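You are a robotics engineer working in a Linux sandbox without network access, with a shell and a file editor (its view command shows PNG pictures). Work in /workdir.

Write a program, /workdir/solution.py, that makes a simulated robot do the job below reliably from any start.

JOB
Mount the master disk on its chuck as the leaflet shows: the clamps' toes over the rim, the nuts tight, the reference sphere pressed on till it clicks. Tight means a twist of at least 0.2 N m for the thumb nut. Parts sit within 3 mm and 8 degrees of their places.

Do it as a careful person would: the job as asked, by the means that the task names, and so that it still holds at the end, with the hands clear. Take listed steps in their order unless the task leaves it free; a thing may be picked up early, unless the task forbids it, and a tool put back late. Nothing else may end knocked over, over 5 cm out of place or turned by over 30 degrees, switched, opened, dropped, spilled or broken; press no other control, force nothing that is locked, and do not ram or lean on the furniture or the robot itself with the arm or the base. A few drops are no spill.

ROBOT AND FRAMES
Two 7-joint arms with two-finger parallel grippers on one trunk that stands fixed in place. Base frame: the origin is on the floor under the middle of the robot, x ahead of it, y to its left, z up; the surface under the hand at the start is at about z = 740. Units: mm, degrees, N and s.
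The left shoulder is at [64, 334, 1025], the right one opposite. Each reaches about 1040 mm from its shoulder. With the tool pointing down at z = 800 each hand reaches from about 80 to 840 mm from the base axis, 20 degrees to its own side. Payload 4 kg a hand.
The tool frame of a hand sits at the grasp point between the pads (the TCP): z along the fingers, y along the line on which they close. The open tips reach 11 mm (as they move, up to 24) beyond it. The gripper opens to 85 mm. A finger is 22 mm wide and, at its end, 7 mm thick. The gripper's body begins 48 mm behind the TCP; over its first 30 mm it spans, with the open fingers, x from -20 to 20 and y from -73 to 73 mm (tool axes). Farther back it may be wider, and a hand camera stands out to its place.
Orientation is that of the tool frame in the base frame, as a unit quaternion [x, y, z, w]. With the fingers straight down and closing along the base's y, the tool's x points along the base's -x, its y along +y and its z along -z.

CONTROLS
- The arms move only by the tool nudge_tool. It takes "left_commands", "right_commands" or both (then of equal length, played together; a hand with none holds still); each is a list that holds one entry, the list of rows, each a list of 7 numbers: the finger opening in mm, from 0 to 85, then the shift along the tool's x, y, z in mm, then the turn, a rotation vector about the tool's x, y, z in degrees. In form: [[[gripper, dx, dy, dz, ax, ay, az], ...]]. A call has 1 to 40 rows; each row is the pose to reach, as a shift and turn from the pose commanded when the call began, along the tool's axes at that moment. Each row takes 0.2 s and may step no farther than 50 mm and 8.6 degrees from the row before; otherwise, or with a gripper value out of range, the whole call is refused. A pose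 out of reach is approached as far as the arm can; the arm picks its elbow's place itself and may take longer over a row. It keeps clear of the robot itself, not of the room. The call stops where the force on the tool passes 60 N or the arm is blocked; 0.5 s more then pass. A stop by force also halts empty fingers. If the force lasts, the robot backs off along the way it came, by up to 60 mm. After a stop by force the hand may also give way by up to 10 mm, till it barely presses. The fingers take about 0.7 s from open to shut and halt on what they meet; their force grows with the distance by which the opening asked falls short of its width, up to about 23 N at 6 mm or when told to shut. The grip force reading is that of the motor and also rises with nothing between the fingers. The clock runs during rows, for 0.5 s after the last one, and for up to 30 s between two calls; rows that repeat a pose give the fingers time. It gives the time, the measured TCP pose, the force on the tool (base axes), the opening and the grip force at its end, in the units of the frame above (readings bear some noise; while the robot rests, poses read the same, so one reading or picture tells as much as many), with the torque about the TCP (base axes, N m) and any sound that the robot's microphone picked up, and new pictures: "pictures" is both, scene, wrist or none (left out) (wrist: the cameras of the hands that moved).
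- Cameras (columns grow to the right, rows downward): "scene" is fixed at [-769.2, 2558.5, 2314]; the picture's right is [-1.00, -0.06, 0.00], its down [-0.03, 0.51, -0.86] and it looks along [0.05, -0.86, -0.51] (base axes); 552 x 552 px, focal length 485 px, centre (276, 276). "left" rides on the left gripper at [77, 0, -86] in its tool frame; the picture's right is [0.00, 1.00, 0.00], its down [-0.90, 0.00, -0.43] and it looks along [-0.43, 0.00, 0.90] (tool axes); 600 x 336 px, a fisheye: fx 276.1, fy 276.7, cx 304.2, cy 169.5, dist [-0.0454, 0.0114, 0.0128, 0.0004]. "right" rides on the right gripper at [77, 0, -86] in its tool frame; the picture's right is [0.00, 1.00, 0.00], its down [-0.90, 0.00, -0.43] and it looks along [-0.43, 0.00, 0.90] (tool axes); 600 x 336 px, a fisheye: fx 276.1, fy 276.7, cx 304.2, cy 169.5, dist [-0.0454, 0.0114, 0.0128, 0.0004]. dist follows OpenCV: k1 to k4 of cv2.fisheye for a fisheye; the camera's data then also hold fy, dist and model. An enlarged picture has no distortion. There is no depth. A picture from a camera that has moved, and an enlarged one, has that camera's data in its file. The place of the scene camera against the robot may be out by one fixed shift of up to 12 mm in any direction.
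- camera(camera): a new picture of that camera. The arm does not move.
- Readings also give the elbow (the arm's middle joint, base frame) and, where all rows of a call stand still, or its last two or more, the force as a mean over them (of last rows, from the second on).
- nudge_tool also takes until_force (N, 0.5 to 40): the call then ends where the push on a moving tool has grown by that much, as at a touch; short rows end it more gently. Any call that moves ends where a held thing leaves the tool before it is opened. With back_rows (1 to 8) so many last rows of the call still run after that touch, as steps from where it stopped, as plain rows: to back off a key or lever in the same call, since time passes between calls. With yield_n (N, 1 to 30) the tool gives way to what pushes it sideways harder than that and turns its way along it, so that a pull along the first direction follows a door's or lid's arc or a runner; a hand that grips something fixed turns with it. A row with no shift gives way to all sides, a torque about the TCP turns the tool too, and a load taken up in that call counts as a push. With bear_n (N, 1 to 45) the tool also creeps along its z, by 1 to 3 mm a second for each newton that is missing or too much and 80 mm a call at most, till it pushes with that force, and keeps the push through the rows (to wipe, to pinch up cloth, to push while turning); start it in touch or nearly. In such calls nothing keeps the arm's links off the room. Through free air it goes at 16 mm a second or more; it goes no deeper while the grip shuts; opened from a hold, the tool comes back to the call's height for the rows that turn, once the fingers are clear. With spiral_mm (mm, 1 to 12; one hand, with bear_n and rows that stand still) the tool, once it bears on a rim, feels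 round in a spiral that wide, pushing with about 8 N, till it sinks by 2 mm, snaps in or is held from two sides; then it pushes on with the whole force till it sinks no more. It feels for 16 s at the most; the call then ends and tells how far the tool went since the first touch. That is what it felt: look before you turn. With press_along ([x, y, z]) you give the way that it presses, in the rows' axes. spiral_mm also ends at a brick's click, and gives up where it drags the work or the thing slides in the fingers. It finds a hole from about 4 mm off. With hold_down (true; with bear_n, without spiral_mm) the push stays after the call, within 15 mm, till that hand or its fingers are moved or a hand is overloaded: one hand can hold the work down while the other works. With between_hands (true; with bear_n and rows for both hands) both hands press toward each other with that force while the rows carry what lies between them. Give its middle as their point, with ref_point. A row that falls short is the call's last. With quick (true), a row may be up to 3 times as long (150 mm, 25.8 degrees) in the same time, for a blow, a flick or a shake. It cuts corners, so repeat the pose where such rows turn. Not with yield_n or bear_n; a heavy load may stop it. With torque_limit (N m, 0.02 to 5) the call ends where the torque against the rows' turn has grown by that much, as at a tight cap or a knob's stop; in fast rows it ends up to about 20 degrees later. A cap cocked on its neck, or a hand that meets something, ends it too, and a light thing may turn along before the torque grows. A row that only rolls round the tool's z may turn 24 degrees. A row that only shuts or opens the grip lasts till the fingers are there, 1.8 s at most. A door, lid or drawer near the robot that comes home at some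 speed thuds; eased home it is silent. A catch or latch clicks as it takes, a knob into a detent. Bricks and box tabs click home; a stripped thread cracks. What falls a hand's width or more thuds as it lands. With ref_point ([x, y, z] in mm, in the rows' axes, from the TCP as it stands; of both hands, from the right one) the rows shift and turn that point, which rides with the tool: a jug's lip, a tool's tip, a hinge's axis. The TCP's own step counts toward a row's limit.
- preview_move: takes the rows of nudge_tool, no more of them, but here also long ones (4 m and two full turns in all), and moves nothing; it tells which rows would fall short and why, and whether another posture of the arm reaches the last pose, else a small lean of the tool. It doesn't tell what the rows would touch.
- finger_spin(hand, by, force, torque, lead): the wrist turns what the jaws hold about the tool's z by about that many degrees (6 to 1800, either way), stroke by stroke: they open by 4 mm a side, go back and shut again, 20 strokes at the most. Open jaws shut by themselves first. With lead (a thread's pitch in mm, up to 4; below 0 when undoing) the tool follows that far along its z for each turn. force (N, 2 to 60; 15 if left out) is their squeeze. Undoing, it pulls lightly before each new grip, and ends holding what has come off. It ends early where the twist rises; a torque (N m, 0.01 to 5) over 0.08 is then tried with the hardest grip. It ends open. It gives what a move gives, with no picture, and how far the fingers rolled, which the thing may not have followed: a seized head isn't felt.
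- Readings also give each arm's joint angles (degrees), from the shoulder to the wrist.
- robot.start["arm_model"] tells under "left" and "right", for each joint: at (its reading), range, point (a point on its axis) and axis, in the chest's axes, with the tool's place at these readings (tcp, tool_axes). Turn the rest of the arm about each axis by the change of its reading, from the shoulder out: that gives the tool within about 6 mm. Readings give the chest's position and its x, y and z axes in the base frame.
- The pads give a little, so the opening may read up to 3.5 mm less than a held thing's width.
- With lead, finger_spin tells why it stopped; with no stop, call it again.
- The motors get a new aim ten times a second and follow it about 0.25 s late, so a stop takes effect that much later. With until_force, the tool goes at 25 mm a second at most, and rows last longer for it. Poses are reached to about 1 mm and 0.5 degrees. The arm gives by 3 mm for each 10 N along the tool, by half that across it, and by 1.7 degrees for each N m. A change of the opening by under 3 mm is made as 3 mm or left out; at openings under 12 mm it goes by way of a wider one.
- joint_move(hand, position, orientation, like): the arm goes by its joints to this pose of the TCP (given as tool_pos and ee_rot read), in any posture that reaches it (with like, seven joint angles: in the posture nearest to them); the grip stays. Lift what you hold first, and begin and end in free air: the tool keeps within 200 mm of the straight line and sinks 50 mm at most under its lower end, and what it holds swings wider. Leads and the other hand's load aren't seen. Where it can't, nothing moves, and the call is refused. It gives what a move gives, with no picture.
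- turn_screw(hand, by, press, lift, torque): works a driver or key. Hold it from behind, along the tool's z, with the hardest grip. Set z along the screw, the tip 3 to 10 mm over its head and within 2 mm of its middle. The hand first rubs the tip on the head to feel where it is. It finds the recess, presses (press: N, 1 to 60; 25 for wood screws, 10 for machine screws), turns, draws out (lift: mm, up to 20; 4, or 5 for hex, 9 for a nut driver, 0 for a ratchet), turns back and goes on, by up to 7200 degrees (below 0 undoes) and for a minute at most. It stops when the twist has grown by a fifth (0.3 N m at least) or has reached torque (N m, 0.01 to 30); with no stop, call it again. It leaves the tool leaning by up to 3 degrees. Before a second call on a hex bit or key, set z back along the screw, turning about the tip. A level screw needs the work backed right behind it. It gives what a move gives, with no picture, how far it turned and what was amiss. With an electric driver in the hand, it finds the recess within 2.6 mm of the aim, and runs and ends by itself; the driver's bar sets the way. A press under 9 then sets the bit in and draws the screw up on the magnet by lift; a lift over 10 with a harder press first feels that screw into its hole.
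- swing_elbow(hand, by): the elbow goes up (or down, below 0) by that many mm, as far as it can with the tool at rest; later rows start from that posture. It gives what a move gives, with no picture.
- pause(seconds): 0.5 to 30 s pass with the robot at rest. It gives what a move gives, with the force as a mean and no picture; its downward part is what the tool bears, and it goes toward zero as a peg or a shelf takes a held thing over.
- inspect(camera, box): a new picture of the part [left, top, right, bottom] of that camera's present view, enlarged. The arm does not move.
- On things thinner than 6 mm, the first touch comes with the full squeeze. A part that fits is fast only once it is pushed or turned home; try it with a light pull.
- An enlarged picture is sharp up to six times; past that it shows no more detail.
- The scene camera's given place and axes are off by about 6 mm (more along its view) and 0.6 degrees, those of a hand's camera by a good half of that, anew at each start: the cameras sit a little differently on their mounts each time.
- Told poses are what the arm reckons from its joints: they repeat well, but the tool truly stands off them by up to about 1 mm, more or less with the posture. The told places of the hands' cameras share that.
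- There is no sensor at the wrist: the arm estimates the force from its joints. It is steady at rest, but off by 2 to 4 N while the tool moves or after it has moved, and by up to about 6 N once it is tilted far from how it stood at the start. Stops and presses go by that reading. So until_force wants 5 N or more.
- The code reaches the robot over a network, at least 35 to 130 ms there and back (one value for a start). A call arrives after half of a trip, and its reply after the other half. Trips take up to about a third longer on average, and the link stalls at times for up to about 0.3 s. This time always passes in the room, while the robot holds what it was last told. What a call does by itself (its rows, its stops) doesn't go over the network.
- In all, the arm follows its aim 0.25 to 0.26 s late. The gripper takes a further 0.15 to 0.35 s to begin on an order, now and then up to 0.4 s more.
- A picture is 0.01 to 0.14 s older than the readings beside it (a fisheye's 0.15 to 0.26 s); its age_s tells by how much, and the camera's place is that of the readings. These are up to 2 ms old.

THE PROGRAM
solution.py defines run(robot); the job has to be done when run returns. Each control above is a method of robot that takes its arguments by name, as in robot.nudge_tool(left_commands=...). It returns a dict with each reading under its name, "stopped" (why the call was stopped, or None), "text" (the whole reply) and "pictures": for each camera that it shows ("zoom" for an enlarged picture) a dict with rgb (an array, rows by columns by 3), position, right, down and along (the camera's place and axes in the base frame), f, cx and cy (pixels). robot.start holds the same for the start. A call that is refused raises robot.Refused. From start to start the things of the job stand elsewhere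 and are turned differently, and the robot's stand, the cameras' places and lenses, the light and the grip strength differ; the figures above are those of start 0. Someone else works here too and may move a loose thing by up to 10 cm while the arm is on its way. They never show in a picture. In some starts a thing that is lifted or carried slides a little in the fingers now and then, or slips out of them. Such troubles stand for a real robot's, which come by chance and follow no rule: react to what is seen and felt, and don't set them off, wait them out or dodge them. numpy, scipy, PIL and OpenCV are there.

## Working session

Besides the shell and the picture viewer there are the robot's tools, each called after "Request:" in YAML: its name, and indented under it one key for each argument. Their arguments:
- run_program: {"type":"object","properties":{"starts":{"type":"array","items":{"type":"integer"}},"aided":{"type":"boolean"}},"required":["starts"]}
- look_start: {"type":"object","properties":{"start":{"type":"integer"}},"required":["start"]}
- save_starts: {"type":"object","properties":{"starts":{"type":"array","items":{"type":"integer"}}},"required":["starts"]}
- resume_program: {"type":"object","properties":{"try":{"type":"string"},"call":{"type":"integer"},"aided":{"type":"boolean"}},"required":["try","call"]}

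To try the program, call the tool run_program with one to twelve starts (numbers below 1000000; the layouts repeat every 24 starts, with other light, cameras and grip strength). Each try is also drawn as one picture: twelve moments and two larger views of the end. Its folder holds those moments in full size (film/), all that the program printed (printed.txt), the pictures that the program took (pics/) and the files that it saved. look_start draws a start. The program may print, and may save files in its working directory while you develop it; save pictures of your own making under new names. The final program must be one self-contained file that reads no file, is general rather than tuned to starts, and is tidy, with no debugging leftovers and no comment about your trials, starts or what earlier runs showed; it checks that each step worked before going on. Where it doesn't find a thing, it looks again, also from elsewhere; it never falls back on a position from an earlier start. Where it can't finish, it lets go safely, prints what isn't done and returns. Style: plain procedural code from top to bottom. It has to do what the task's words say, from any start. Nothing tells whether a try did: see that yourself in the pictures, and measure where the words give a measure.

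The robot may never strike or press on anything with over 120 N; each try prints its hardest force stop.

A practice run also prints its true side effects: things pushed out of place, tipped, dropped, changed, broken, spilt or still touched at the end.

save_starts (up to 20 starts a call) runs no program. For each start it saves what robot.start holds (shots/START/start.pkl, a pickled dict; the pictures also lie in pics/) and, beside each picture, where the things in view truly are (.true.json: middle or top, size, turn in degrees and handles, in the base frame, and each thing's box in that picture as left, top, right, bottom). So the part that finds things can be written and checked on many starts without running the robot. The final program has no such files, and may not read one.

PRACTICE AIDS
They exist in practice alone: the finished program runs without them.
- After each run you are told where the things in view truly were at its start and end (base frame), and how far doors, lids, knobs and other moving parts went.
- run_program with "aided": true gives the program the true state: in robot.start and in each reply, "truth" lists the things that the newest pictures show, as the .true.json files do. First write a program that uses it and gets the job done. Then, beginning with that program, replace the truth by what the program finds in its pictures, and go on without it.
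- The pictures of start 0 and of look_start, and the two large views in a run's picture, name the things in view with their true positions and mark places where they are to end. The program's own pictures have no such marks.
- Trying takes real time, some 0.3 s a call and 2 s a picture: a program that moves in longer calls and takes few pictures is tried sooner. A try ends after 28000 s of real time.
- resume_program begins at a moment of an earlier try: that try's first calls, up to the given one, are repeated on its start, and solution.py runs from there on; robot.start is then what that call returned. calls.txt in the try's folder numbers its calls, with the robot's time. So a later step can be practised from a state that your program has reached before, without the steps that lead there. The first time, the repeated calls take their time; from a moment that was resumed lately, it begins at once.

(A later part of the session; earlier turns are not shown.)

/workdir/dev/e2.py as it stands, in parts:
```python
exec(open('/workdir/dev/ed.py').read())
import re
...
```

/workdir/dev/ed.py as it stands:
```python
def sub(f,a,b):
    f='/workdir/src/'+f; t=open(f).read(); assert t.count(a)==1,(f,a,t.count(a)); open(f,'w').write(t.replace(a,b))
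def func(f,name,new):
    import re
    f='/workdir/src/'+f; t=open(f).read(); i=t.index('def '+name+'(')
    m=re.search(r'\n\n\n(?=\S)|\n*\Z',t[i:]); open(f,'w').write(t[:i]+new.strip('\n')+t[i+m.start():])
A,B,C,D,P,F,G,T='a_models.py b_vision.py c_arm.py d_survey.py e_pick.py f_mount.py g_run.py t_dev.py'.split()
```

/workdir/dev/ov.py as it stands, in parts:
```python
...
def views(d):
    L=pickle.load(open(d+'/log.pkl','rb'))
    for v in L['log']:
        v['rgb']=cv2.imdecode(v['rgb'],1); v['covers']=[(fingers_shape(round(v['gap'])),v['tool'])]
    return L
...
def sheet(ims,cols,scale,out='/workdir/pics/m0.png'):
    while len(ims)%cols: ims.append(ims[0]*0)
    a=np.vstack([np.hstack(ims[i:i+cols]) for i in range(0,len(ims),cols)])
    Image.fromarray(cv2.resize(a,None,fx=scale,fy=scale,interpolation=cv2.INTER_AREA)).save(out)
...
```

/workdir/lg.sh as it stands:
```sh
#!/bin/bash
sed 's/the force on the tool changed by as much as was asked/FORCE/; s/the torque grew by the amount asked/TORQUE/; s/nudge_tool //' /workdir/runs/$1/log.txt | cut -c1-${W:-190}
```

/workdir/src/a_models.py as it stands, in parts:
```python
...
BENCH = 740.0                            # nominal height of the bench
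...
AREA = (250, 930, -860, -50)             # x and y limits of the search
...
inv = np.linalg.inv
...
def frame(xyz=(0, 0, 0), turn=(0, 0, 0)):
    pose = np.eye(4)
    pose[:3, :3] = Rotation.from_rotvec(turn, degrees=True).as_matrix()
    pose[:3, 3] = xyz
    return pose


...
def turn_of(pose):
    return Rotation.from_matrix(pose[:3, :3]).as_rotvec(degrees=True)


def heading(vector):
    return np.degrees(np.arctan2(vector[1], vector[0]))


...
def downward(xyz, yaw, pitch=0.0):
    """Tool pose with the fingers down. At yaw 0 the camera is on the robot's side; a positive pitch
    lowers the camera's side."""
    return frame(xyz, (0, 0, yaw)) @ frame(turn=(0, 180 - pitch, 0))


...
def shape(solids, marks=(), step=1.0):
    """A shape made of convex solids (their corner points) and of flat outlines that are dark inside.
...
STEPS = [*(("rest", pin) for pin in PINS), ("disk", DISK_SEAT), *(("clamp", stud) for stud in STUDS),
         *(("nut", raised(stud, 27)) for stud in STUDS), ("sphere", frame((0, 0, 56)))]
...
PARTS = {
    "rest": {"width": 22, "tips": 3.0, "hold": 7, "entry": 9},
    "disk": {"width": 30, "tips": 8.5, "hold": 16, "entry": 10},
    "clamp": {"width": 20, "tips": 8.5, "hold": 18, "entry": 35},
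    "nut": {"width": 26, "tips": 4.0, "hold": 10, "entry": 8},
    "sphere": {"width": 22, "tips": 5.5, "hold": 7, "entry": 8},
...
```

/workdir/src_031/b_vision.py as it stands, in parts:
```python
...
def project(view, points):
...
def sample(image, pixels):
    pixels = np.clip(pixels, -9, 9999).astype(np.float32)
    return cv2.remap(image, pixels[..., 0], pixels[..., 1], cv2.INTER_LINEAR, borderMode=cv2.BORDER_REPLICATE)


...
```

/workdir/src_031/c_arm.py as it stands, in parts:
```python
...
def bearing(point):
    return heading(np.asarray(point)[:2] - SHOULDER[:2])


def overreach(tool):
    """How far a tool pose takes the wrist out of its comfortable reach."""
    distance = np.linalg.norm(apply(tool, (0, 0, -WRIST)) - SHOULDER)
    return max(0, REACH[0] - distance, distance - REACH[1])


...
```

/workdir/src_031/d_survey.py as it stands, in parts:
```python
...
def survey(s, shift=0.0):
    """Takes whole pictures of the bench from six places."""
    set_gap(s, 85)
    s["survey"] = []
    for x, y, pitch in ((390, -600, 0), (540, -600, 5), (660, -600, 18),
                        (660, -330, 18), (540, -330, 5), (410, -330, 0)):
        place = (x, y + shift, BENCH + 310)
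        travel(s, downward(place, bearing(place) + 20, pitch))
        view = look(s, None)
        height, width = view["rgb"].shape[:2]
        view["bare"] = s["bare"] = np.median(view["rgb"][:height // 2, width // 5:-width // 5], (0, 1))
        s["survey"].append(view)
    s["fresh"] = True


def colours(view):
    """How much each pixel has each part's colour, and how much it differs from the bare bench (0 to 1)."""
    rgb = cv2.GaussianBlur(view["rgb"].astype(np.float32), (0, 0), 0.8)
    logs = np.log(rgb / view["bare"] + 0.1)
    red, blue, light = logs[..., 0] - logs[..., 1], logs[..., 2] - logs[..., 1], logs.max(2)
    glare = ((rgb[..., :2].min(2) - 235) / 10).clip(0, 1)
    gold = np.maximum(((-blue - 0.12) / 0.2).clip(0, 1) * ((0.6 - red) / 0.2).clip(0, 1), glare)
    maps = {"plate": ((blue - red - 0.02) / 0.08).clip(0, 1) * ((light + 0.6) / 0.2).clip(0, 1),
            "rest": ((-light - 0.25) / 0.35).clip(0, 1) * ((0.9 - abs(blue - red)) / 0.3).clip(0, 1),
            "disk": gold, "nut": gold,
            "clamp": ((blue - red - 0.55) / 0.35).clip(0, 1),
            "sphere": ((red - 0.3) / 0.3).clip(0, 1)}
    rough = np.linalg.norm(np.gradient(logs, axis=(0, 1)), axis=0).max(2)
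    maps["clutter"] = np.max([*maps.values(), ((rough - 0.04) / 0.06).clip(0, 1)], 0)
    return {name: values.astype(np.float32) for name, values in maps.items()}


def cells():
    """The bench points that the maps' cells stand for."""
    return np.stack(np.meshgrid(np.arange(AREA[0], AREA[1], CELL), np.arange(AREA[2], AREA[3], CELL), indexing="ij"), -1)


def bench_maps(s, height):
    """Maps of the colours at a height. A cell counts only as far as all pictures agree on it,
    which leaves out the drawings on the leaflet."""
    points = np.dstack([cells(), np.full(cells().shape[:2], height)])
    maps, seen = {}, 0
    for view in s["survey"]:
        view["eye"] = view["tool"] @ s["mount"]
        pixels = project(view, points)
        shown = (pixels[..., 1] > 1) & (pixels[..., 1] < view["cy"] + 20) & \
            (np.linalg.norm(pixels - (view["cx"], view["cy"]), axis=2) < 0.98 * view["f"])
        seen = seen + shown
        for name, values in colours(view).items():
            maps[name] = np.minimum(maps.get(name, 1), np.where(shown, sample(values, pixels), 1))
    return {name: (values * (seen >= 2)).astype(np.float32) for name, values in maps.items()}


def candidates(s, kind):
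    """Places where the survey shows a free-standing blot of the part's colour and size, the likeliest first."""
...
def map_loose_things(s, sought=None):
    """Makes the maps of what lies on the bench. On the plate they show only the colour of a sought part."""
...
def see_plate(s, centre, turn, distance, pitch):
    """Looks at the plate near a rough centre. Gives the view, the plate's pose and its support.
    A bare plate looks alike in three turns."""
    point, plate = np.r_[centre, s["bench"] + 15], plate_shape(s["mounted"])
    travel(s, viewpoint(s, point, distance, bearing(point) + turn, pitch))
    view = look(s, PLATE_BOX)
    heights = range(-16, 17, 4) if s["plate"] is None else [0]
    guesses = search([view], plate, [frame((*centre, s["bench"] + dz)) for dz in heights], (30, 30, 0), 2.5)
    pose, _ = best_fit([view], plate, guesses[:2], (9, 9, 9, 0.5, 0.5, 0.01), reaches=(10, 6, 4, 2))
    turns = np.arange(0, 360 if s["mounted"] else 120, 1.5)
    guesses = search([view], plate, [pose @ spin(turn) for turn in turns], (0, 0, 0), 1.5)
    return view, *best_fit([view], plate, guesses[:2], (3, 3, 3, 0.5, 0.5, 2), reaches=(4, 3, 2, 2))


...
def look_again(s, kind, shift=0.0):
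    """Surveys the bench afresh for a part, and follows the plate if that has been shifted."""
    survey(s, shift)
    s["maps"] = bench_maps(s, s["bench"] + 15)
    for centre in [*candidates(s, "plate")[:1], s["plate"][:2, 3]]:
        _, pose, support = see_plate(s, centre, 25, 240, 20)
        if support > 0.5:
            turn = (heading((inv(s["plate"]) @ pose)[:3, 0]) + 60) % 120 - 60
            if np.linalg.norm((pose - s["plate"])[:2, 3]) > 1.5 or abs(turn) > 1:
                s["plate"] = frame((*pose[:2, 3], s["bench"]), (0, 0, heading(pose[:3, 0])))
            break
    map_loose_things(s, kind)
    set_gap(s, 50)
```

```bash
cd /workdir; W=330 ./lg.sh 032_start23 | sed -n '/^ v 120 near/,$p' | grep -v "lower left" | head -26; for i in 16 17 19 21 22 23 30 31 33 34 35; do echo "== $i $(grep 'grip force' runs/032_start$i/log.txt)"; ./lg.sh 032_start$i | grep -E "further|strokes|pull|push home|INJECT|heard|seated (nut|sphere)" | cut -c1-130 | awk '/seated/{printf "   [seated %s sup %s]\n",$5,$(NF-4); next} /pull/{printf "%s",$0; next} {print}'; done
```

```text
 v 120 near nut ([510.2, -553.6, 751.0], 90) 0.63
 took nut gap 25.4 call 821
 set down [500.0, -560.0, 739.86] call 829
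 v 121 near nut ([501.3, -558.2, 739.9], 0) 0.96
 plan pitch 0 turn 57 w 26 then None score -0.77
 v 122 near nut ([501.3, -558.1, 739.9], 0) 0.95
 took nut gap 26.1 call 841
  go from [500.9, -559.0, 841.4] [-46.3, 42.3, -31.4, 92.3, -153.4, -52.8, 34.8] to [574.76, -452.73, 840.69] yaw 222.92 {'yaw': np.float64(222.91744619880365)} lean 179.51 got [571.9, -458.0, 840.3] 213.97 [-46.2, 89.0, -109.6, 84.6, -89.6, -109.2, 175.4]
  ! 844 bring_over a move didn't arrive: out of reach
  pull False 11.9
  # 848 row 14 : the held thing left the tool  pos [500.1, -559.1, 783.0] F [0.2, -0.6, -0.5] gap 0.0
  # 851 row 4 : FORCE  pos [499.7, -559.5, 779.0] F [0.3, 2.6, 2.5] gap 0.0
  # 852 row 5 : FORCE  pos [499.3, -559.5, 778.9] F [0.7, 0.7, 1.0] gap 0.0
  # 853 row 4 : FORCE  pos [499.6, -559.9, 779.0] F [2.2, -0.3, -0.7] gap 0.0
 set down [500.0, -560.0, 739.86] call 855
 survey 0.0 call 875
 v 129 plate again [-4.05, -5.01] ([0.5, 0.3, 0.2], np.float64(-0.3)) 0.71
 v 130 seat [0.14, 0.5, 0.13] 0.73
 v 130 seated nut inf [0.0, 0.04, 3.59] [-0.04, -0.01, 0.0] 0.22 call 883 t 1997.6
 v 131 near nut ([498.9, -567.8, 739.9], 0) 0.97
 plan pitch 0 turn 44 w 26 then None score -0.77
 v 132 near nut ([499.0, -567.5, 739.9], 0) 0.95
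 took nut gap 26.1 call 895
  go from [498.3, -566.7, 841.3] [-65.2, 66.3, -79.6, 91.2, -113.6, -80.1, -7.0] to [574.88, -452.58, 840.99] yaw 222.92 {'yaw': np.float64(222.91744619880365)} lean 179.62 got [570.8, -458.0, 840.4] 214.08 [-44.7, 92.3, -114.8, 84.8, -85.5, -114.3, 175.4]
  ! 898 bring_over a move didn't arrive: out of reach
  pull False 11.6
== 16 grip force 27.7
  pull False 12.1  pull False 11.8  pull True 0.1 strokes 1524! 1543s 1654! 1673s 2173! 2192s 2232! 2250s 2327! 2346s 2364s 2363.9 True
   [seated 0.08 sup 0.82]
  pull True 0.0 INJECT at 2103.15
   [seated 0.31 sup 0.89]
 further 0.31
 strokes 2285! 2304s 2393! 2393s! 2412s 2431s 2431.18 True
   [seated 0.17 sup 0.91]
  pull True 0.0 strokes 2261! 2280s! 2282s! 2300s 2319s 2318.84 True
   [seated 0.06 sup 0.75]
 push home
  # 726  {'heard': 'snap'} pos [737.4, -404.8, 857.7] F [-6.0, 2.4, 22.5] gap 0.0
   [seated 0.17 sup 0.93]
== 17 grip force 32.5
  pull True 0.0 strokes 2172! 2190s 2209! 2228s 2247! 2266s 2285s 2284.98 True
   [seated 0.07 sup 0.8]
  pull True 0.0 INJECT at 112.0
   [seated 5.78 sup 0.8]
 further 5.78
 strokes 2252! 2256s! 2259s! 2263s! 2281s 2281.28 True
   [seated 0.04 sup 0.78]
  pull True 0.0 strokes 2192! 2198s! 2204s! 2223s 2241s 2241.42 True
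   [seated 0.16 sup 0.77]
 INJECT sphere
   [seated 1.52 sup 0.85]
 push home
  # 719  {'heard': 'snap'} pos [659.5, -442.3, 858.2] F [-5.3, 2.6, 25.7] gap 0.0
   [seated 0.04 sup 0.84]
== 19 grip force 31.6
  pull True 0.1 strokes 2257! 2262s! 2267s! 2286s 2304s 2304.23 True
   [seated 0.05 sup 0.81]
  pull True 0.1 INJECT at 112.0
   [seated 5.57 sup 0.75]
 further 5.57
 strokes 2715! 2728s! 2732s! 2750s 2768s 2768.5 True
   [seated inf sup 0.18]
   [seated inf sup 0.1]
  pull True 0.0 strokes 480! 499s 2173! 2185s! 2196s! 2214s! 2233s 2232.68 True
   [seated 0.14 sup 0.71]
== 21 grip force 25.6
  pull True 0.0 strokes 2186! 2187s! 2189s! 2208s 2227s 2226.88 True
   [seated 0.19 sup 0.75]
  pull True 0.0 INJECT at 1007.27
   [seated 2.96 sup 0.73]
 further 2.96
 strokes 2369! 2371s! 2373s! 2391s 2405s! 2404.97 True
   [seated 0.07 sup 0.75]
  pull True 0.0 strokes 2204! 2207s! 2225s 2243! 2262s 2281s 2280.79 True
   [seated 0.17 sup 0.67]
  # 672 row 17 : FORCE {'heard': 'snap'} pos [653.6, -391.4, 821.1] F [-0.6, 0.5, 1.8] gap 21.1
   [seated 0.01 sup 0.86]
== 22 grip force 30.5
  pull True 0.0 strokes 2168! 2186s! 2194s! 2213s 2232s 2231.83 True
   [seated 0.24 sup 0.76]
  pull True 0.0 INJECT at 112.0
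   [seated 5.62 sup 0.81]
 further 5.62
 strokes 2300! 2316s! 2316s! 2335s 2354s 2353.9 True
   [seated 0.02 sup 0.82]
  pull True 0.0 strokes 2189! 2190s! 2191s! 2198s! 2206s! 2206.15 True
   [seated 0.1 sup 0.8]
 INJECT sphere
   [seated 1.52 sup 0.9]
 push home
  # 727  {'heard': 'snap'} pos [646.4, -444.7, 857.7] F [-5.3, 3.5, 25.8] gap 0.0
   [seated 0.14 sup 0.88]
== 23 grip force 28.5
   [seated inf sup 0.12]
  pull True 0.1 strokes 2173! 2180s! 2194s! 2212s 2230s 2229.99 True
   [seated 0.02 sup 0.77]
  pull True 0.0 INJECT at 2015.32
   [seated 0.46 sup 0.78]
 further 0.46
 strokes 2264! 2265s! 2265s! 2284s 2303s 2302.97 True
   [seated 0.05 sup 0.79]
  pull False 11.9   [seated inf sup 0.22]
  pull False 11.6   [seated inf sup 0.23]
  pull False 11.6   [seated inf sup 0.22]
  pull False 11.7   [seated inf sup 0.25]
  pull False 12.1   [seated inf sup 0.25]
  pull False 12.0== 30 grip force 44.7
  pull True 0.0 strokes 2172! 2177s! 2195s! 2214s 2232s 2232.2 True
   [seated 0.09 sup 0.83]
  pull True 0.0 INJECT at 1009.05
   [seated 3.12 sup 0.83]
 further 3.12
 strokes 2315! 2315s! 2315s! 2334s 2343s! 2343.43 True
   [seated 0.1 sup 0.82]
  pull True 0.1 strokes 994! 1013s 2179! 2197s 2199! 2199s! 2201s! 2205s! 2204.68 True
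   [seated 0.13 sup 0.83]
  # 685 row 18 : FORCE {'heard': 'snap'} pos [729.8, -363.5, 820.7] F [0.2, 0.9, 1.2] gap 21.2
   [seated 0.18 sup 0.95]
== 31 grip force 25.0
  pull True 0.0 strokes 2193! 2199s! 2208s! 2227s 2245s 2245.07 True
   [seated 0.13 sup 0.8]
  pull True 0.1 INJECT at 112.0
   [seated 5.66 sup 0.84]
 further 5.66
 strokes 2364! 2376s! 2393s! 2412s 2430s 2430.42 True
   [seated 0.01 sup 0.86]
  pull True 0.0 strokes 2171! 2190s 2244! 2262s 2283! 2301s 2320s 2320.06 True
   [seated 0.06 sup 0.82]
 push home
  # 747  {'heard': 'snap'} pos [645.1, -366.3, 857.9] F [-4.3, 1.5, 27.4] gap 0.0
   [seated 0.07 sup 0.95]
== 33 grip force 25.7
  pull False 12.2  pull True 0.0 strokes 2208! 2227s 2248! 2267s 2294! 2313s 2331s 2331.3 True
   [seated 0.25 sup 0.76]
  pull True 0.0 INJECT at 112.0
   [seated 5.8 sup 0.78]
 further 5.8
 strokes 2245! 2264s 2378! 2380s! 2399s 2418s 2417.71 True
   [seated 0.15 sup 0.84]
  pull True 0.0 strokes 2175! 2193s! 2212s! 2230s 2249s 2248.92 True
   [seated 0.08 sup 0.8]
 push home
  # 725 row 20 : FORCE {'heard': 'snap'} pos [656.0, -430.3, 858.7] F [1.1, 1.1, 3.0] gap 0.0
   [seated 0.21 sup 0.95]
== 34 grip force 32.7
  pull True 0.0 strokes 1295! 1314s 2197! 2201s! 2219s 2235! 2253s 2271s 2271.33 True
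   [seated 0.09 sup 0.84]
  pull True 0.1 INJECT at 112.0
   [seated 5.73 sup 0.86]
 further 5.73
   [seated 3.69 sup 0.83]
 further 3.69
 strokes 2515! 2534s 2678! 2679s! 2692s! 2711s 2710.8 True
   [seated 1.81 sup 0.59]
  pull True 0.0 strokes 2276! 2279s! 2286s! 2293s! 2303s! 2302.65 True
   [seated 0.32 sup 0.81]
   [seated 0.27 sup 0.79]
  # 893 row 16 : FORCE {'heard': 'snap'} pos [606.1, -483.6, 820.6] F [-2.1, -0.2, 4.4] gap 21.2
   [seated 0.2 sup 0.92]
== 35 grip force 43.6
  pull True 0.0 strokes 2156! 2174s 2197! 2197s! 2216s 2216s! 2216.33 True
   [seated 0.02 sup 0.7]
  pull True 0.0 INJECT at 112.0
   [seated 5.56 sup 0.71]
 further 5.56
 strokes 2301! 2319s 2321! 2322s! 2335s! 2353s 2352.92 True
   [seated 0.19 sup 0.75]
   [seated inf sup 0.18]
  pull True 0.0 strokes 2174! 2183s! 2193s! 2208s! 2227s 2226.63 True
   [seated 0.06 sup 0.68]
  # 849 row 14 : FORCE {'heard': 'snap'} pos [715.7, -411.9, 825.8] F [1.0, 0.6, 5.0] gap 21.6
   [seated 0.01 sup 0.82]
```

```bash
cd /workdir; cat dev/viz.py; cat > dev/r1.py <<'EOF'
exec(open('/workdir/dev/ov.py').read().split("if __name__")[0])
L=views('/workdir/runs/032_start18')
print(len(L['log']))
ims=[v['rgb'] for v in L['log'][:6]]
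sheet(ims,2,1.0)
EOF
python3 dev/r1.py
```

```text
import os; os.environ['OMP_NUM_THREADS']='1'
import sys,pickle,glob,numpy as np,cv2
from PIL import Image
np.set_printoptions(precision=2,suppress=True,linewidth=160)
for f in sorted(glob.glob('/workdir/src/[a-r]_*.py')): exec(compile(open(f).read(),f,'exec'))
def draw(view,items,scale=1,gamma=0.7,covers=()):
    im=(255*(view['rgb']/255.)**gamma).astype(np.uint8)
    im=cv2.resize(im,None,fx=scale,fy=scale,interpolation=cv2.INTER_CUBIC)
    cols=[(255,0,0),(0,255,0),(255,0,255),(0,255,255),(255,255,0)]
    for i,(kind,pose) in enumerate(items):
        if pose is None: continue
        e,p,n=visible_edges(view,SHAPES[kind],pose,covers)
        for u in (p+0.5)*scale-0.5:
            cv2.circle(im,(int(round(u[0]*16)),int(round(u[1]*16))),8,cols[i%5],-1,cv2.LINE_AA,4)
    return im
def fingers(gap):
    tip=finger_reach(gap)
    return shape([np.array([(x,s*(gap/2+dy),z) for x in(-11,11) for dy in (0,6.6) for z in (tip-34.5,tip)]) for s in (1,-1)],step=1.0)
12
```

View /workdir/pics/m0.png

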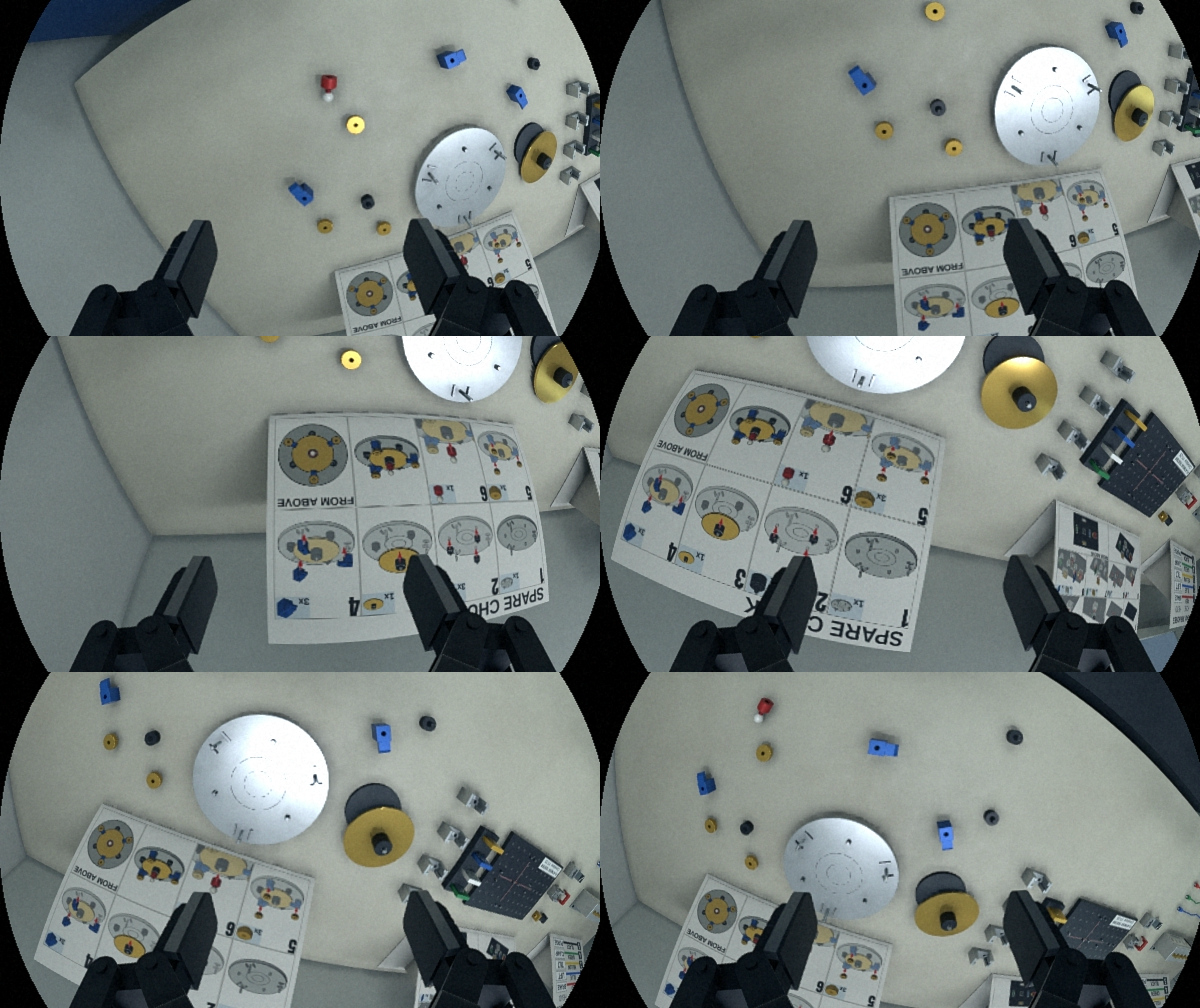

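```bash
cd /workdir; cat > dev/r2.py <<'EOF'
exec(open('/workdir/dev/ov.py').read().split("if __name__")[0])
import re
from multiprocessing import Pool
PL={18:(605,-378)}
def one(d):
    try: L=views(d)
    except Exception as e: return f'{d} {e}'
    sv=L['log'][:6]
    if len(sv)<6 or sv[0].get('model')!='fisheye' or sv[0]['mounted']: return ''
    for v in sv:
        h,w=v['rgb'].shape[:2]; v['bare']=np.median(v['rgb'][:h//2,w//5:-w//5],(0,1))
    mount=inv(sv[0]['tool'])@sv[0]['eye']
    s=dict(survey=sv,mount=mount); s['maps']=bench_maps(s,BENCH+15)
    c=L['plate'][:2,3] if L['plate'] is not None else np.array(PL[18])
    r=np.linalg.norm(cells()-c,axis=2); m=s['maps']['plate']
    cand=candidates(s,'plate')
    v=sv[4]; px=sample(v['rgb'].astype(np.float32),project(v,np.c_[cells()[r<85],np.full((r<85).sum(),755)])[None])[0]
    return f"{d[-14:]} in {m[r<96].mean():.2f} halo {m[(r>110)&(r<120)].mean():.2f} out {m[r>120].mean():.3f} cand {[int(np.linalg.norm(x-c)) for x in cand]} bare {v['bare']} plate {np.percentile(px,10,axis=0).round()} {np.percentile(px,90,axis=0).round()}"
ds=sorted(glob.glob('/workdir/runs/03[12]_*')+glob.glob('/workdir/runs/029_*')+glob.glob('/workdir/runs/023_*')+glob.glob('/workdir/runs/03[3-9]_*'))
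with Pool(2) as P_: print(*[x for x in P_.map(one,ds,1) if x],sep='\n')
EOF
time python3 dev/r2.py
```

```text
uns/023_start0 in 0.90 halo 0.01 out 0.023 cand [5] bare [143. 151. 135.] plate [123. 138. 134.] [160. 176. 173.]
uns/023_start1 in 1.00 halo 0.00 out 0.047 cand [0] bare [111. 113. 103.] plate [ 94. 102. 102.] [180. 189. 192.]
ns/023_start11 in 0.89 halo 0.00 out 0.026 cand [6] bare [144. 150. 133.] plate [118. 131. 129.] [162. 176. 175.]
uns/023_start2 in 0.99 halo 0.00 out 0.037 cand [5] bare [186. 186. 157.] plate [165. 173. 159.] [255. 255. 254.]
uns/023_start3 in 0.96 halo 0.00 out 0.033 cand [2] bare [152. 149. 129.] plate [131. 135. 129.] [254. 254. 253.]
uns/023_start5 in 0.98 halo 0.00 out 0.047 cand [5] bare [171. 162. 137.] plate [155. 155. 144.] [255. 255. 254.]
uns/023_start6 in 0.94 halo 0.02 out 0.032 cand [5] bare [129. 138. 126.] plate [111. 126. 126.] [150. 167. 168.]
uns/023_start8 in 0.98 halo 0.00 out 0.038 cand [3] bare [147. 150. 131.] plate [135. 145. 139.] [232. 240. 249.]
ns/029_start13 in 1.00 halo 0.00 out 0.035 cand [3] bare [127. 127. 112.] plate [122. 128. 125.] [227. 228. 228.]
ns/029_start14 in 0.64 halo 0.00 out 0.033 cand [5] bare [162. 167. 163.] plate [130. 142. 151.] [201. 214. 233.]
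uns/029_start8 in 0.97 halo 0.00 out 0.038 cand [4] bare [147. 150. 132.] plate [135. 145. 139.] [232. 240. 249.]
ns/031_start39 in 1.00 halo 0.00 out 0.036 cand [3] bare [145. 146. 129.] plate [134. 142. 138.] [252. 254. 254.]
ns/031_start40 in 0.86 halo 0.04 out 0.025 cand [6] bare [111. 113. 107.] plate [ 89.  96. 100.] [118. 125. 131.]
ns/031_start41 in 1.00 halo 0.00 out 0.039 cand [3] bare [143. 140. 121.] plate [113. 117. 110.] [173. 175. 167.]
ns/031_start44 in 0.99 halo 0.00 out 0.016 cand [3] bare [163. 157. 134.] plate [132. 134. 125.] [183. 183. 173.]
ns/032_start16 in 0.96 halo 0.09 out 0.028 cand [14] bare [137. 139. 125.] plate [107. 115. 114.] [139. 147. 146.]
ns/032_start17 in 0.99 halo 0.00 out 0.030 cand [5] bare [161. 154. 125.] plate [128. 129. 115.] [216. 214. 192.]
ns/032_start18 in 0.12 halo 0.00 out 0.023 cand [] bare [155. 163. 157.] plate [152. 166. 175.] [254. 255. 255.]
ns/032_start19 in 1.00 halo 0.00 out 0.039 cand [5] bare [130. 136. 122.] plate [123. 136. 136.] [211. 229. 234.]
ns/032_start21 in 0.99 halo 0.01 out 0.030 cand [0] bare [164. 161. 136.] plate [143. 149. 138.] [235. 239. 227.]
ns/032_start22 in 0.98 halo 0.00 out 0.031 cand [4] bare [162. 160. 144.] plate [136. 142. 140.] [238. 242. 243.]
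ns/032_start23 in 0.75 halo 0.00 out 0.045 cand [6] bare [146. 152. 140.] plate [127. 139. 139.] [223. 238. 242.]
ns/032_start30 in 0.89 halo 0.01 out 0.025 cand [4] bare [136. 138. 127.] plate [111. 119. 119.] [152. 161. 164.]
ns/032_start31 in 0.88 halo 0.00 out 0.037 cand [8] bare [145. 146. 133.] plate [130. 138. 137.] [253. 254. 254.]
ns/032_start33 in 0.99 halo 0.00 out 0.034 cand [4] bare [144. 145. 130.] plate [118. 126. 122.] [193. 202. 200.]
ns/032_start34 in 0.58 halo 0.00 out 0.041 cand [1] bare [208. 211. 195.] plate [167. 179. 179.] [255. 255. 255.]
ns/032_start35 in 1.00 halo 0.00 out 0.026 cand [3] bare [140. 136. 115.] plate [110. 114. 106.] [149. 152. 142.]
real	0m23.706s
user	0m38.189s
sys	0m5.989s
```

```bash
cd /workdir; cat > /tmp/e3.py <<'EOF'
exec(open('/workdir/dev/ed.py').read())
sub(D,'''    glare = ((rgb[..., :2].min(2) - 235) / 10).clip(0, 1)
    gold = np.maximum(((-blue - 0.12) / 0.2).clip(0, 1) * ((0.6 - red) / 0.2).clip(0, 1), glare)
    maps = {"plate": ((blue - red - 0.02) / 0.08).clip(0, 1) * ((light + 0.6) / 0.2).clip(0, 1),
            "rest": ((-light - 0.25) / 0.35).clip(0, 1) * ((0.9 - abs(blue - red)) / 0.3).clip(0, 1),
            "disk": gold, "nut": gold,
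            "clamp": ((blue - red - 0.55) / 0.35).clip(0, 1),
            "sphere": ((red - 0.3) / 0.3).clip(0, 1)}
    rough = np.linalg.norm(np.gradient(logs, axis=(0, 1)), axis=0).max(2)
    maps["clutter"] = np.max([*maps.values(), ((rough - 0.04) / 0.06).clip(0, 1)], 0)
''','''    glare = ramp(rgb[..., :2].min(2), 235, 245)
    gold = np.maximum(ramp(blue, -0.12, -0.32) * ramp(red, 0.6, 0.4), glare)
    maps = {"plate": np.maximum(ramp(blue - red, 0.02, 0.1) * ramp(light, -0.6, -0.4), ramp(rgb[..., 2], 232, 244)),
            "rest": ramp(light, -0.25, -0.6) * ramp(abs(blue - red), 0.9, 0.6),
            "disk": gold, "nut": gold,
            "clamp": ramp(blue - red, 0.55, 0.9),
            "sphere": ramp(red, 0.3, 0.6)}
    rough = np.linalg.norm(np.gradient(logs, axis=(0, 1)), axis=0).max(2)
    maps["clutter"] = np.max([*maps.values(), ramp(rough, 0.04, 0.1)], 0)
''')
sub(D,'''def colours(view):
    """How much each pixel has each part's colour, and how much it differs from the bare bench (0 to 1)."""''',
'''def ramp(values, none, full):
    return ((values - none) / (full - none)).clip(0, 1)


def colours(view):
    """How much each pixel has each part's colour, and how much it differs from the bare bench (0 to 1).
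    Metal also counts where its glare blinds the camera."""''')
sub(D,'''    turns = np.arange(0, 360 if s["mounted"] else 120, 1.5)
''','''    turns = np.arange(-60, 60, 1.5) + (0 if s["plate"] is None else heading(s["plate"][:3, 0]))
''')
sub(D,'''    A bare plate looks alike in three turns."""''','''    Of the three turns in which it looks alike, the nearest to the known one is taken."""''')
sub(D,'''            turn = (heading((inv(s["plate"]) @ pose)[:3, 0]) + 60) % 120 - 60
            if np.linalg.norm((pose - s["plate"])[:2, 3]) > 1.5 or abs(turn) > 1:
''','''            if np.linalg.norm((pose - s["plate"])[:2, 3]) > 1.2 or abs(turn_of(inv(s["plate"]) @ pose)[2]) > 0.6:
''')
EOF
python3 /tmp/e3.py; cat > dev/r3.py <<'EOF'
exec(open('/workdir/dev/ov.py').read().split("if __name__")[0])
from multiprocessing import Pool
def one(d):
    L=views(d); sv=L['log'][:6]; out=d[-14:]
    if not sv[0]['truth']: return ''
    T={}
    for v in sv:
        for t in v['truth']: T[(t['name'].split()[-1],*np.round(t['centre'][:2],-1))]=np.array(t['centre'][:2])
    raw=[v['rgb'].copy() for v in sv]; b=np.median(raw[4][:168,120:-120,1])
    for target in (b,90,205,225):
        for v,r in zip(sv,raw):
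            v['rgb']=np.where(r>250,255,np.clip(r*(target/b),0,255)).astype(np.uint8) if target>b else (r*(target/b)).astype(np.uint8)
            h,w=r.shape[:2]; v['bare']=np.median(v['rgb'][:h//2,w//5:-w//5],(0,1))
        s=dict(survey=sv,mount=inv(sv[0]['tool'])@sv[0]['eye'],mounted=[],leaflet=L['leaflet'],bench=740.); s['maps']=bench_maps(s,BENCH+15)
        c=[p for k,p in T.items() if k[0]=='plate'][0]; r=np.linalg.norm(cells()-c,axis=2)
        cand=candidates(s,'plate'); out+=f" | {target:.0f}: {s['maps']['plate'][r<96].mean():.2f} {[int(np.linalg.norm(x-c)) for x in cand]}"
        s['plate']=frame((*c,740)); s['mount']=L['mount']; map_loose_things(s)
        for kind in PARTS:
            tr=[p for k,p in T.items() if k[0]==kind]; cs=candidates(s,kind)
            ok=''.join('+' if min(np.linalg.norm(x-p) for p in tr)<(18 if kind=='sphere' else 14) else '-' for x in cs)
            n=[k for k,_ in STEPS].count(kind)
            if not ok.startswith('+'*n): out+=f' {kind}:{ok}'
    return out
ds=sorted(glob.glob('/workdir/runs/032_*')+glob.glob('/workdir/runs/029_*')+glob.glob('/workdir/runs/023_*'))
with Pool(2) as P_: print(*[x for x in P_.map(one,ds,1) if x],sep='\n')
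EOF
time python3 dev/r3.py
```

```text
uns/023_start0 | 151: 0.91 [6] | 90: 0.91 [2] | 205: 1.00 [2] | 225: 1.00 [1]
uns/023_start1 | 113: 1.00 [1] rest:++-+--- | 90: 0.99 [3] rest:++-+--- | 205: 1.00 [3, 298] | 225: 1.00 [3, 300, 268]
ns/023_start11 | 150: 0.99 [5] | 90: 0.87 [3] | 205: 1.00 [3] | 225: 1.00 [3]
uns/023_start2 | 186: 0.99 [5] clamp:++- | 90: 1.00 [5] | 205: 1.00 [4] clamp:++- | 225: 1.00 [4]
uns/023_start3 | 149: 0.96 [1] | 90: 1.00 [1] | 205: 1.00 [1] | 225: 1.00 [1]
uns/023_start5 | 162: 0.98 [5] | 90: 1.00 [3] | 205: 1.00 [3] | 225: 1.00 [3]
uns/023_start6 | 138: 0.99 [5] | 90: 0.94 [4] | 205: 0.99 [2] | 225: 0.99 [2]
uns/023_start8 | 150: 0.98 [3] | 90: 1.00 [2] | 205: 1.00 [1] | 225: 1.00 [2]
ns/029_start13 | 127: 1.00 [3] | 90: 1.00 [1] | 205: 1.00 [1] | 225: 1.00 [1, 302]
ns/029_start14 | 167: 0.86 [4] | 90: 0.58 [4] | 205: 0.99 [0] | 225: 1.00 [0]
uns/029_start8 | 150: 0.97 [3] | 90: 1.00 [2] | 205: 1.00 [2] | 225: 1.00 [2]
ns/032_start16 | 139: 0.97 [14] | 90: 0.98 [6] | 205: 1.00 [6] | 225: 1.00 [6]
ns/032_start17 | 154: 0.99 [5] | 90: 1.00 [3] | 205: 1.00 [3] | 225: 1.00 [3]
ns/032_start18 | 163: 0.96 [5] rest:++----- | 90: 0.12 [] rest:++----- | 205: 0.97 [4] rest:++----- | 225: 0.97 [4] rest:++-----
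ns/032_start19 | 136: 1.00 [3] | 90: 1.00 [3] | 205: 1.00 [1] | 225: 1.00 [1]
ns/032_start21 | 161: 0.99 [0] | 90: 1.00 [4] | 205: 1.00 [4] | 225: 1.00 [4]
ns/032_start22 | 160: 0.98 [4] | 90: 0.98 [1] | 205: 1.00 [3] | 225: 1.00 [3]
ns/032_start23 | 152: 0.97 [6] | 90: 0.79 [3] | 205: 1.00 [2] | 225: 1.00 [2, 282, 254]
ns/032_start30 | 138: 0.98 [5] | 90: 0.90 [2] | 205: 1.00 [1] | 225: 1.00 [1]
ns/032_start31 | 146: 0.99 [5] | 90: 0.88 [3] | 205: 1.00 [1] | 225: 1.00 [1]
ns/032_start33 | 145: 0.99 [4] | 90: 1.00 [1] | 205: 1.00 [1] | 225: 1.00 [1]
ns/032_start34 | 211: 0.99 [3] rest:++---+-- | 90: 0.57 [3] rest:++--+--- nut:++------ | 205: 0.99 [1] rest:++---+-- | 225: 0.99 [1] rest:++---+--
ns/032_start35 | 136: 1.00 [3] | 90: 1.00 [2] | 205: 1.00 [2] | 225: 1.00 [2]
real	1m33.825s
user	2m47.506s
sys	0m12.684s
```

```bash
cd /workdir; cat > dev/r4.py <<'EOF'
exec(open('/workdir/dev/ov.py').read().split("if __name__")[0])
L=views('/workdir/runs/032_start34'); v0=L['log'][0]; mount=L['mount']
def cover(poses):
    pts=np.dstack([cells(),np.full(cells().shape[:2],750.)]); seen=0
    for x,y,z,p,t in poses:
        place=(x,y,BENCH+z); view=dict(v0,eye=downward(place,bearing(place)+t,p)@mount); px=project(view,pts)
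        seen=seen+((px[...,1]>1)&(px[...,1]<view['cy']+20)&(np.linalg.norm(px-(view['cx'],view['cy']),axis=2)<.98*view['f']))
        print(round(overreach(downward(place,bearing(place)+t,p))),end=' ')
    print()
    for i in range(seen.shape[0]-1,-1,-12): print(int(cells()[i,0,0]),''.join(str(seen[i,j]) if seen[i,j]>1 else ' .'[seen[i,j]] for j in range(seen.shape[1]-1,-1,-6)))
print('y from -50 (left) to -860 (right)')
cover([(390,-600,310,0,20),(540,-600,310,5,20),(660,-600,310,18,20),(660,-330,310,18,20),(540,-330,310,5,20),(410,-330,310,0,20)])
cover([(350,-560,310,-8,20),(480,-620,310,0,20),(660,-600,310,18,20),(660,-330,310,18,20),(470,-290,310,0,20),(360,-280,310,-8,20)])
EOF
python3 dev/r4.py; W=150 ./lg.sh 032_start34 | sed -n '/^REST 2/,/^DISK/p' | grep -v "lower left"; cat summ.txt | head -5
```

```text
y from -50 (left) to -860 (right)
0 0 0 0 0 0 
928 .............2222222222222222222222222222222222222222222222222233332
904 ........222222222222222222222222222222222222222222222222222333333222
880 ..222222222222222222222222222222222222222222222222222233333333332222
856 22222222222222222222222222222222222222222222222223333333333333322222
832 22222222222222222222222222222222222222222222333333333333333332222222
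808 33333333222222222222222222222222222222223333333333333333333322222222
784 33333333333333333322222222222222222333333333333333333333333222222222
760 33333333333333333333333333332233333333333333333333333333322222233333
736 33443333333333333333333334444444444444433333333333333333222333333333
712 33334444433333333334444444444444444444444444444444433333333333333332
688 33333334444444444444444444444444444444444444444445554444444444444422
664 33333333455555555554444444444444444444444443444444444444444444444333
640 33444444444455555555555544444444333333344444444444444444444444443333
616 34444444444444455555555554444433333444444444444444444444444444333333
592 33444444444444444455444433333344444333333333333333333333344443333333
568 33334444444444443333333344444444444444443333333333333333333322223333
544 2333344444444333333444444444444444444444444444333333333333222222222.
520 223333344433334444444444444444444444444444444444444433333222222222..
496 22233332344444444444444444444444444444444444444444444443332222222...
472 2233333333344444444444444444444444444443333333333333333333333333....
448 22222333333334444444444444444443333333333333333333333333333333322222
424 22222233333333344333333332222222222222222222223333333333333333222222
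400 22222223333333333333322222222222222222222222222222222233333332222222
376 22222222333333333222222222222222222222222222222222222222222.22222222
352 2222222222333322222222222222222222222222222222222222222222.......222
328 2222222222.22222222222222222222222222222222222......................
304 2222222..............22222222222222.................................
280 22222........................      .................................
256 ........................                  ..........................
0 0 0 0 0 0 
928 .............222222222222222222222222222222222222222222222222222222.
904 ........22222222222222222222222222222222222222222222222222222223322.
880 ..22222222222222222222222222222222222222222222222222222222233333222.
856 222222222222222222222222222222222222222222222222222222223333333222..
832 222222222222222222222222222222222222222222222222222233333333322222..
808 222222222222222222222222222222222222222222222222333333333333222222..
784 33322222222222222222222222222222222222222222233333333333333222322...
760 33333333332222222222222222222222222222222333333333333333323333322...
736 2233333333333333322222222222222222222333333333333333333433333333....
712 2222333333333333333333322222222223333333333333333333443333333333....
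688 2222222333333333333333333333333333333333333333333444333333333332....
664 2222222223333333333333333344444444444333333222333333333333333332....
640 2222222222223333333333444444444433333333333433333333333333333322....
616 2333222222222223334444444333333333333334444444444444333333333222....
592 2233333332222233334433332222222222223333333333333333333334443222....
568 222333333344444322222222222222222333333333333333333333333333222.2222
544 222234444444433333332222222222333333333333333333333333333332222.....
520 233334444433333333333333332333333333333333333333333333333322222.....
496 333333433333333333333334444444433333333333333333333333333222222.....
472 33332222333333333333444444444444444443333333333333333333222222......
448 22222222233333334444444444444444444444444443333333333332222222......
424 2222222222233444444444444444444444444444444444433222222222222.......
400 2222222223334444444444444444444444444443333333333333333322222.......
376 22222233333333444444444444444444333333333333333333333333333322......
352 22333333333333333333333333322222222222222333333333333333333222222222
328 33333333333333333333333222222222222222222222222223333333332222222222
304 233333333333333333332222222222222222222222222222222...22222222222222
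280 22333333333333333222222222222222222222222222...............222222222
256 22233333333333222222222222222222222222.........................22222
REST 2 call 83
 v 18 near rest ([670.8, -74.7, 739.9], 0) 0.25
 v 18 ANY rest ([664.1, -49.8, 749.9], 80) 0.38 spot [668.0, -60.0]
 survey 40 call 110
 v 26 plate again [-5.47, -0.66] ([0.1, 0.1, -0.1], np.float64(-0.0)) 0.85
 v 27 near rest ([668.2, -68.9, 739.9], 0) 0.25
 v 27 ANY rest ([661.3, -61.1, 762.1], 79) 0.39 spot [666.0, -60.0]
 v 29 near rest ([539.6, -79.3, 739.9], 0) 0.3
 v 29 ANY rest ([539.8, -65.3, 761.6], 109) 0.47 spot [542.0, -86.0]
 v 31 near rest ([670.7, -72.4, 739.9], 0) 0.3
 v 31 ANY rest ([660.8, -82.3, 766.2], 79) 0.4 spot [668.0, -84.0]
 v 33 near rest ([473.1, -425.5, 740.0], 0) 0.92
 plan pitch 0 turn 43 w 22 then None score -0.03
 v 34 near rest ([473.1, -425.3, 740.0], 0) 0.95
 took rest gap 22.0 call 145
 v 35 grip [1.78, -0.03, 26.21] was [1.35, -0.0, 26.2] tilt [-0.08, 0.27] 0.82 gap 22.0
 v 35 seat [-0.25, -0.28, -0.16] 0.86
 goal [648.04, -425.47, 780.97] off [0.16, -0.23, 12.23] call 150
 v 36 seat [0.02, 0.14, -0.35] 0.87
 v 36 seated rest 0.37 [-0.01, 0.11, 0.37] [-0.05, -0.1, 0.0] 0.97 call 158 t 321.4
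DISK 3 call 158
== 0 L [376.3, -1.4, 1028.8] R [433.0, -537.1, 1090.9] [0.0, 1.0, 0.0, 0.0] [0.1, 0.1, 1024.8]
    chuck plate [731.0, -366.0, 765.0] [200.0, 200.0, 50.0] 96.0 0 [740.0, 790.0]
    disk rest [471.0, -362.0, 752.0] [22.0, 22.0, 24.0] 180.0 0 [740.0, 764.0]
    disk rest [602.0, -222.0, 752.0] [22.0, 22.0, 24.0] -175.0 0 [740.0, 764.0]
    disk rest [642.0, -191.0, 752.0] [22.0, 22.0, 24.0] -172.0 0 [740.0, 764.0]
```

```bash
cd /workdir; cat > /tmp/e4.py <<'EOF'
exec(open('/workdir/dev/ed.py').read())
sub(D,'''((390, -600, 0), (540, -600, 5), (660, -600, 18),
                        (660, -330, 18), (540, -330, 5), (410, -330, 0))''','''((375, -600, 0), (530, -600, 5), (660, -600, 18),
                        (660, -330, 18), (530, -330, 5), (385, -330, 0))''')
sub(D,'''    return {name: (values * (seen >= 2)).astype(np.float32) for name, values in maps.items()}''',
'''    known = seen >= np.where(points[..., 0] < 400, 1, 2)
    return {name: (values * known).astype(np.float32) for name, values in maps.items()}''')
sub(D,'''    which leaves out the drawings on the leaflet."""''','''    which leaves out the drawings on the leaflet. At the bench's front, one picture will do."""''')
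EOF
python3 /tmp/e4.py; cat > dev/r5.py <<'EOF'
exec(open('/workdir/dev/ov.py').read().split("if __name__")[0])
ims=[]
for d in ('032_start34','023_start1','032_start18'):
    L=views('/workdir/runs/'+d); sv=L['log'][:6]
    for v in sv: h,w=v['rgb'].shape[:2]; v['bare']=np.median(v['rgb'][:h//2,w//5:-w//5],(0,1))
    c=[t['centre'][:2] for v in sv for t in v['truth'] if 'plate' in t['name']][0]
    s=dict(survey=sv,mount=L['mount'],mounted=[],leaflet=L['leaflet'],bench=740.,plate=frame((*c,740))); map_loose_things(s)
    m=s['maps']; im=(np.dstack([m['rest'],m['rest']*.7+.3*m['clutter'],m['clutter']*.6])*255).astype(np.uint8)
    im=cv2.resize(im,None,fx=1.5,fy=1.5)
    for i,p in enumerate(candidates(s,'rest')): cv2.putText(im,str(i),(int((p[1]-AREA[2])*.75)-22,int((p[0]-AREA[0])*.75)),0,.5,(255,80,80),1)
    ims.append(im)
v=views('/workdir/runs/032_start34')['log']
ims.append(cv2.resize(np.vstack([v[4]['rgb'][:250],v[5]['rgb'][:250]]),ims[0].shape[1::-1]))
sheet(ims,2,1.0)
EOF
python3 dev/r5.py
```

```text
(no output)
```

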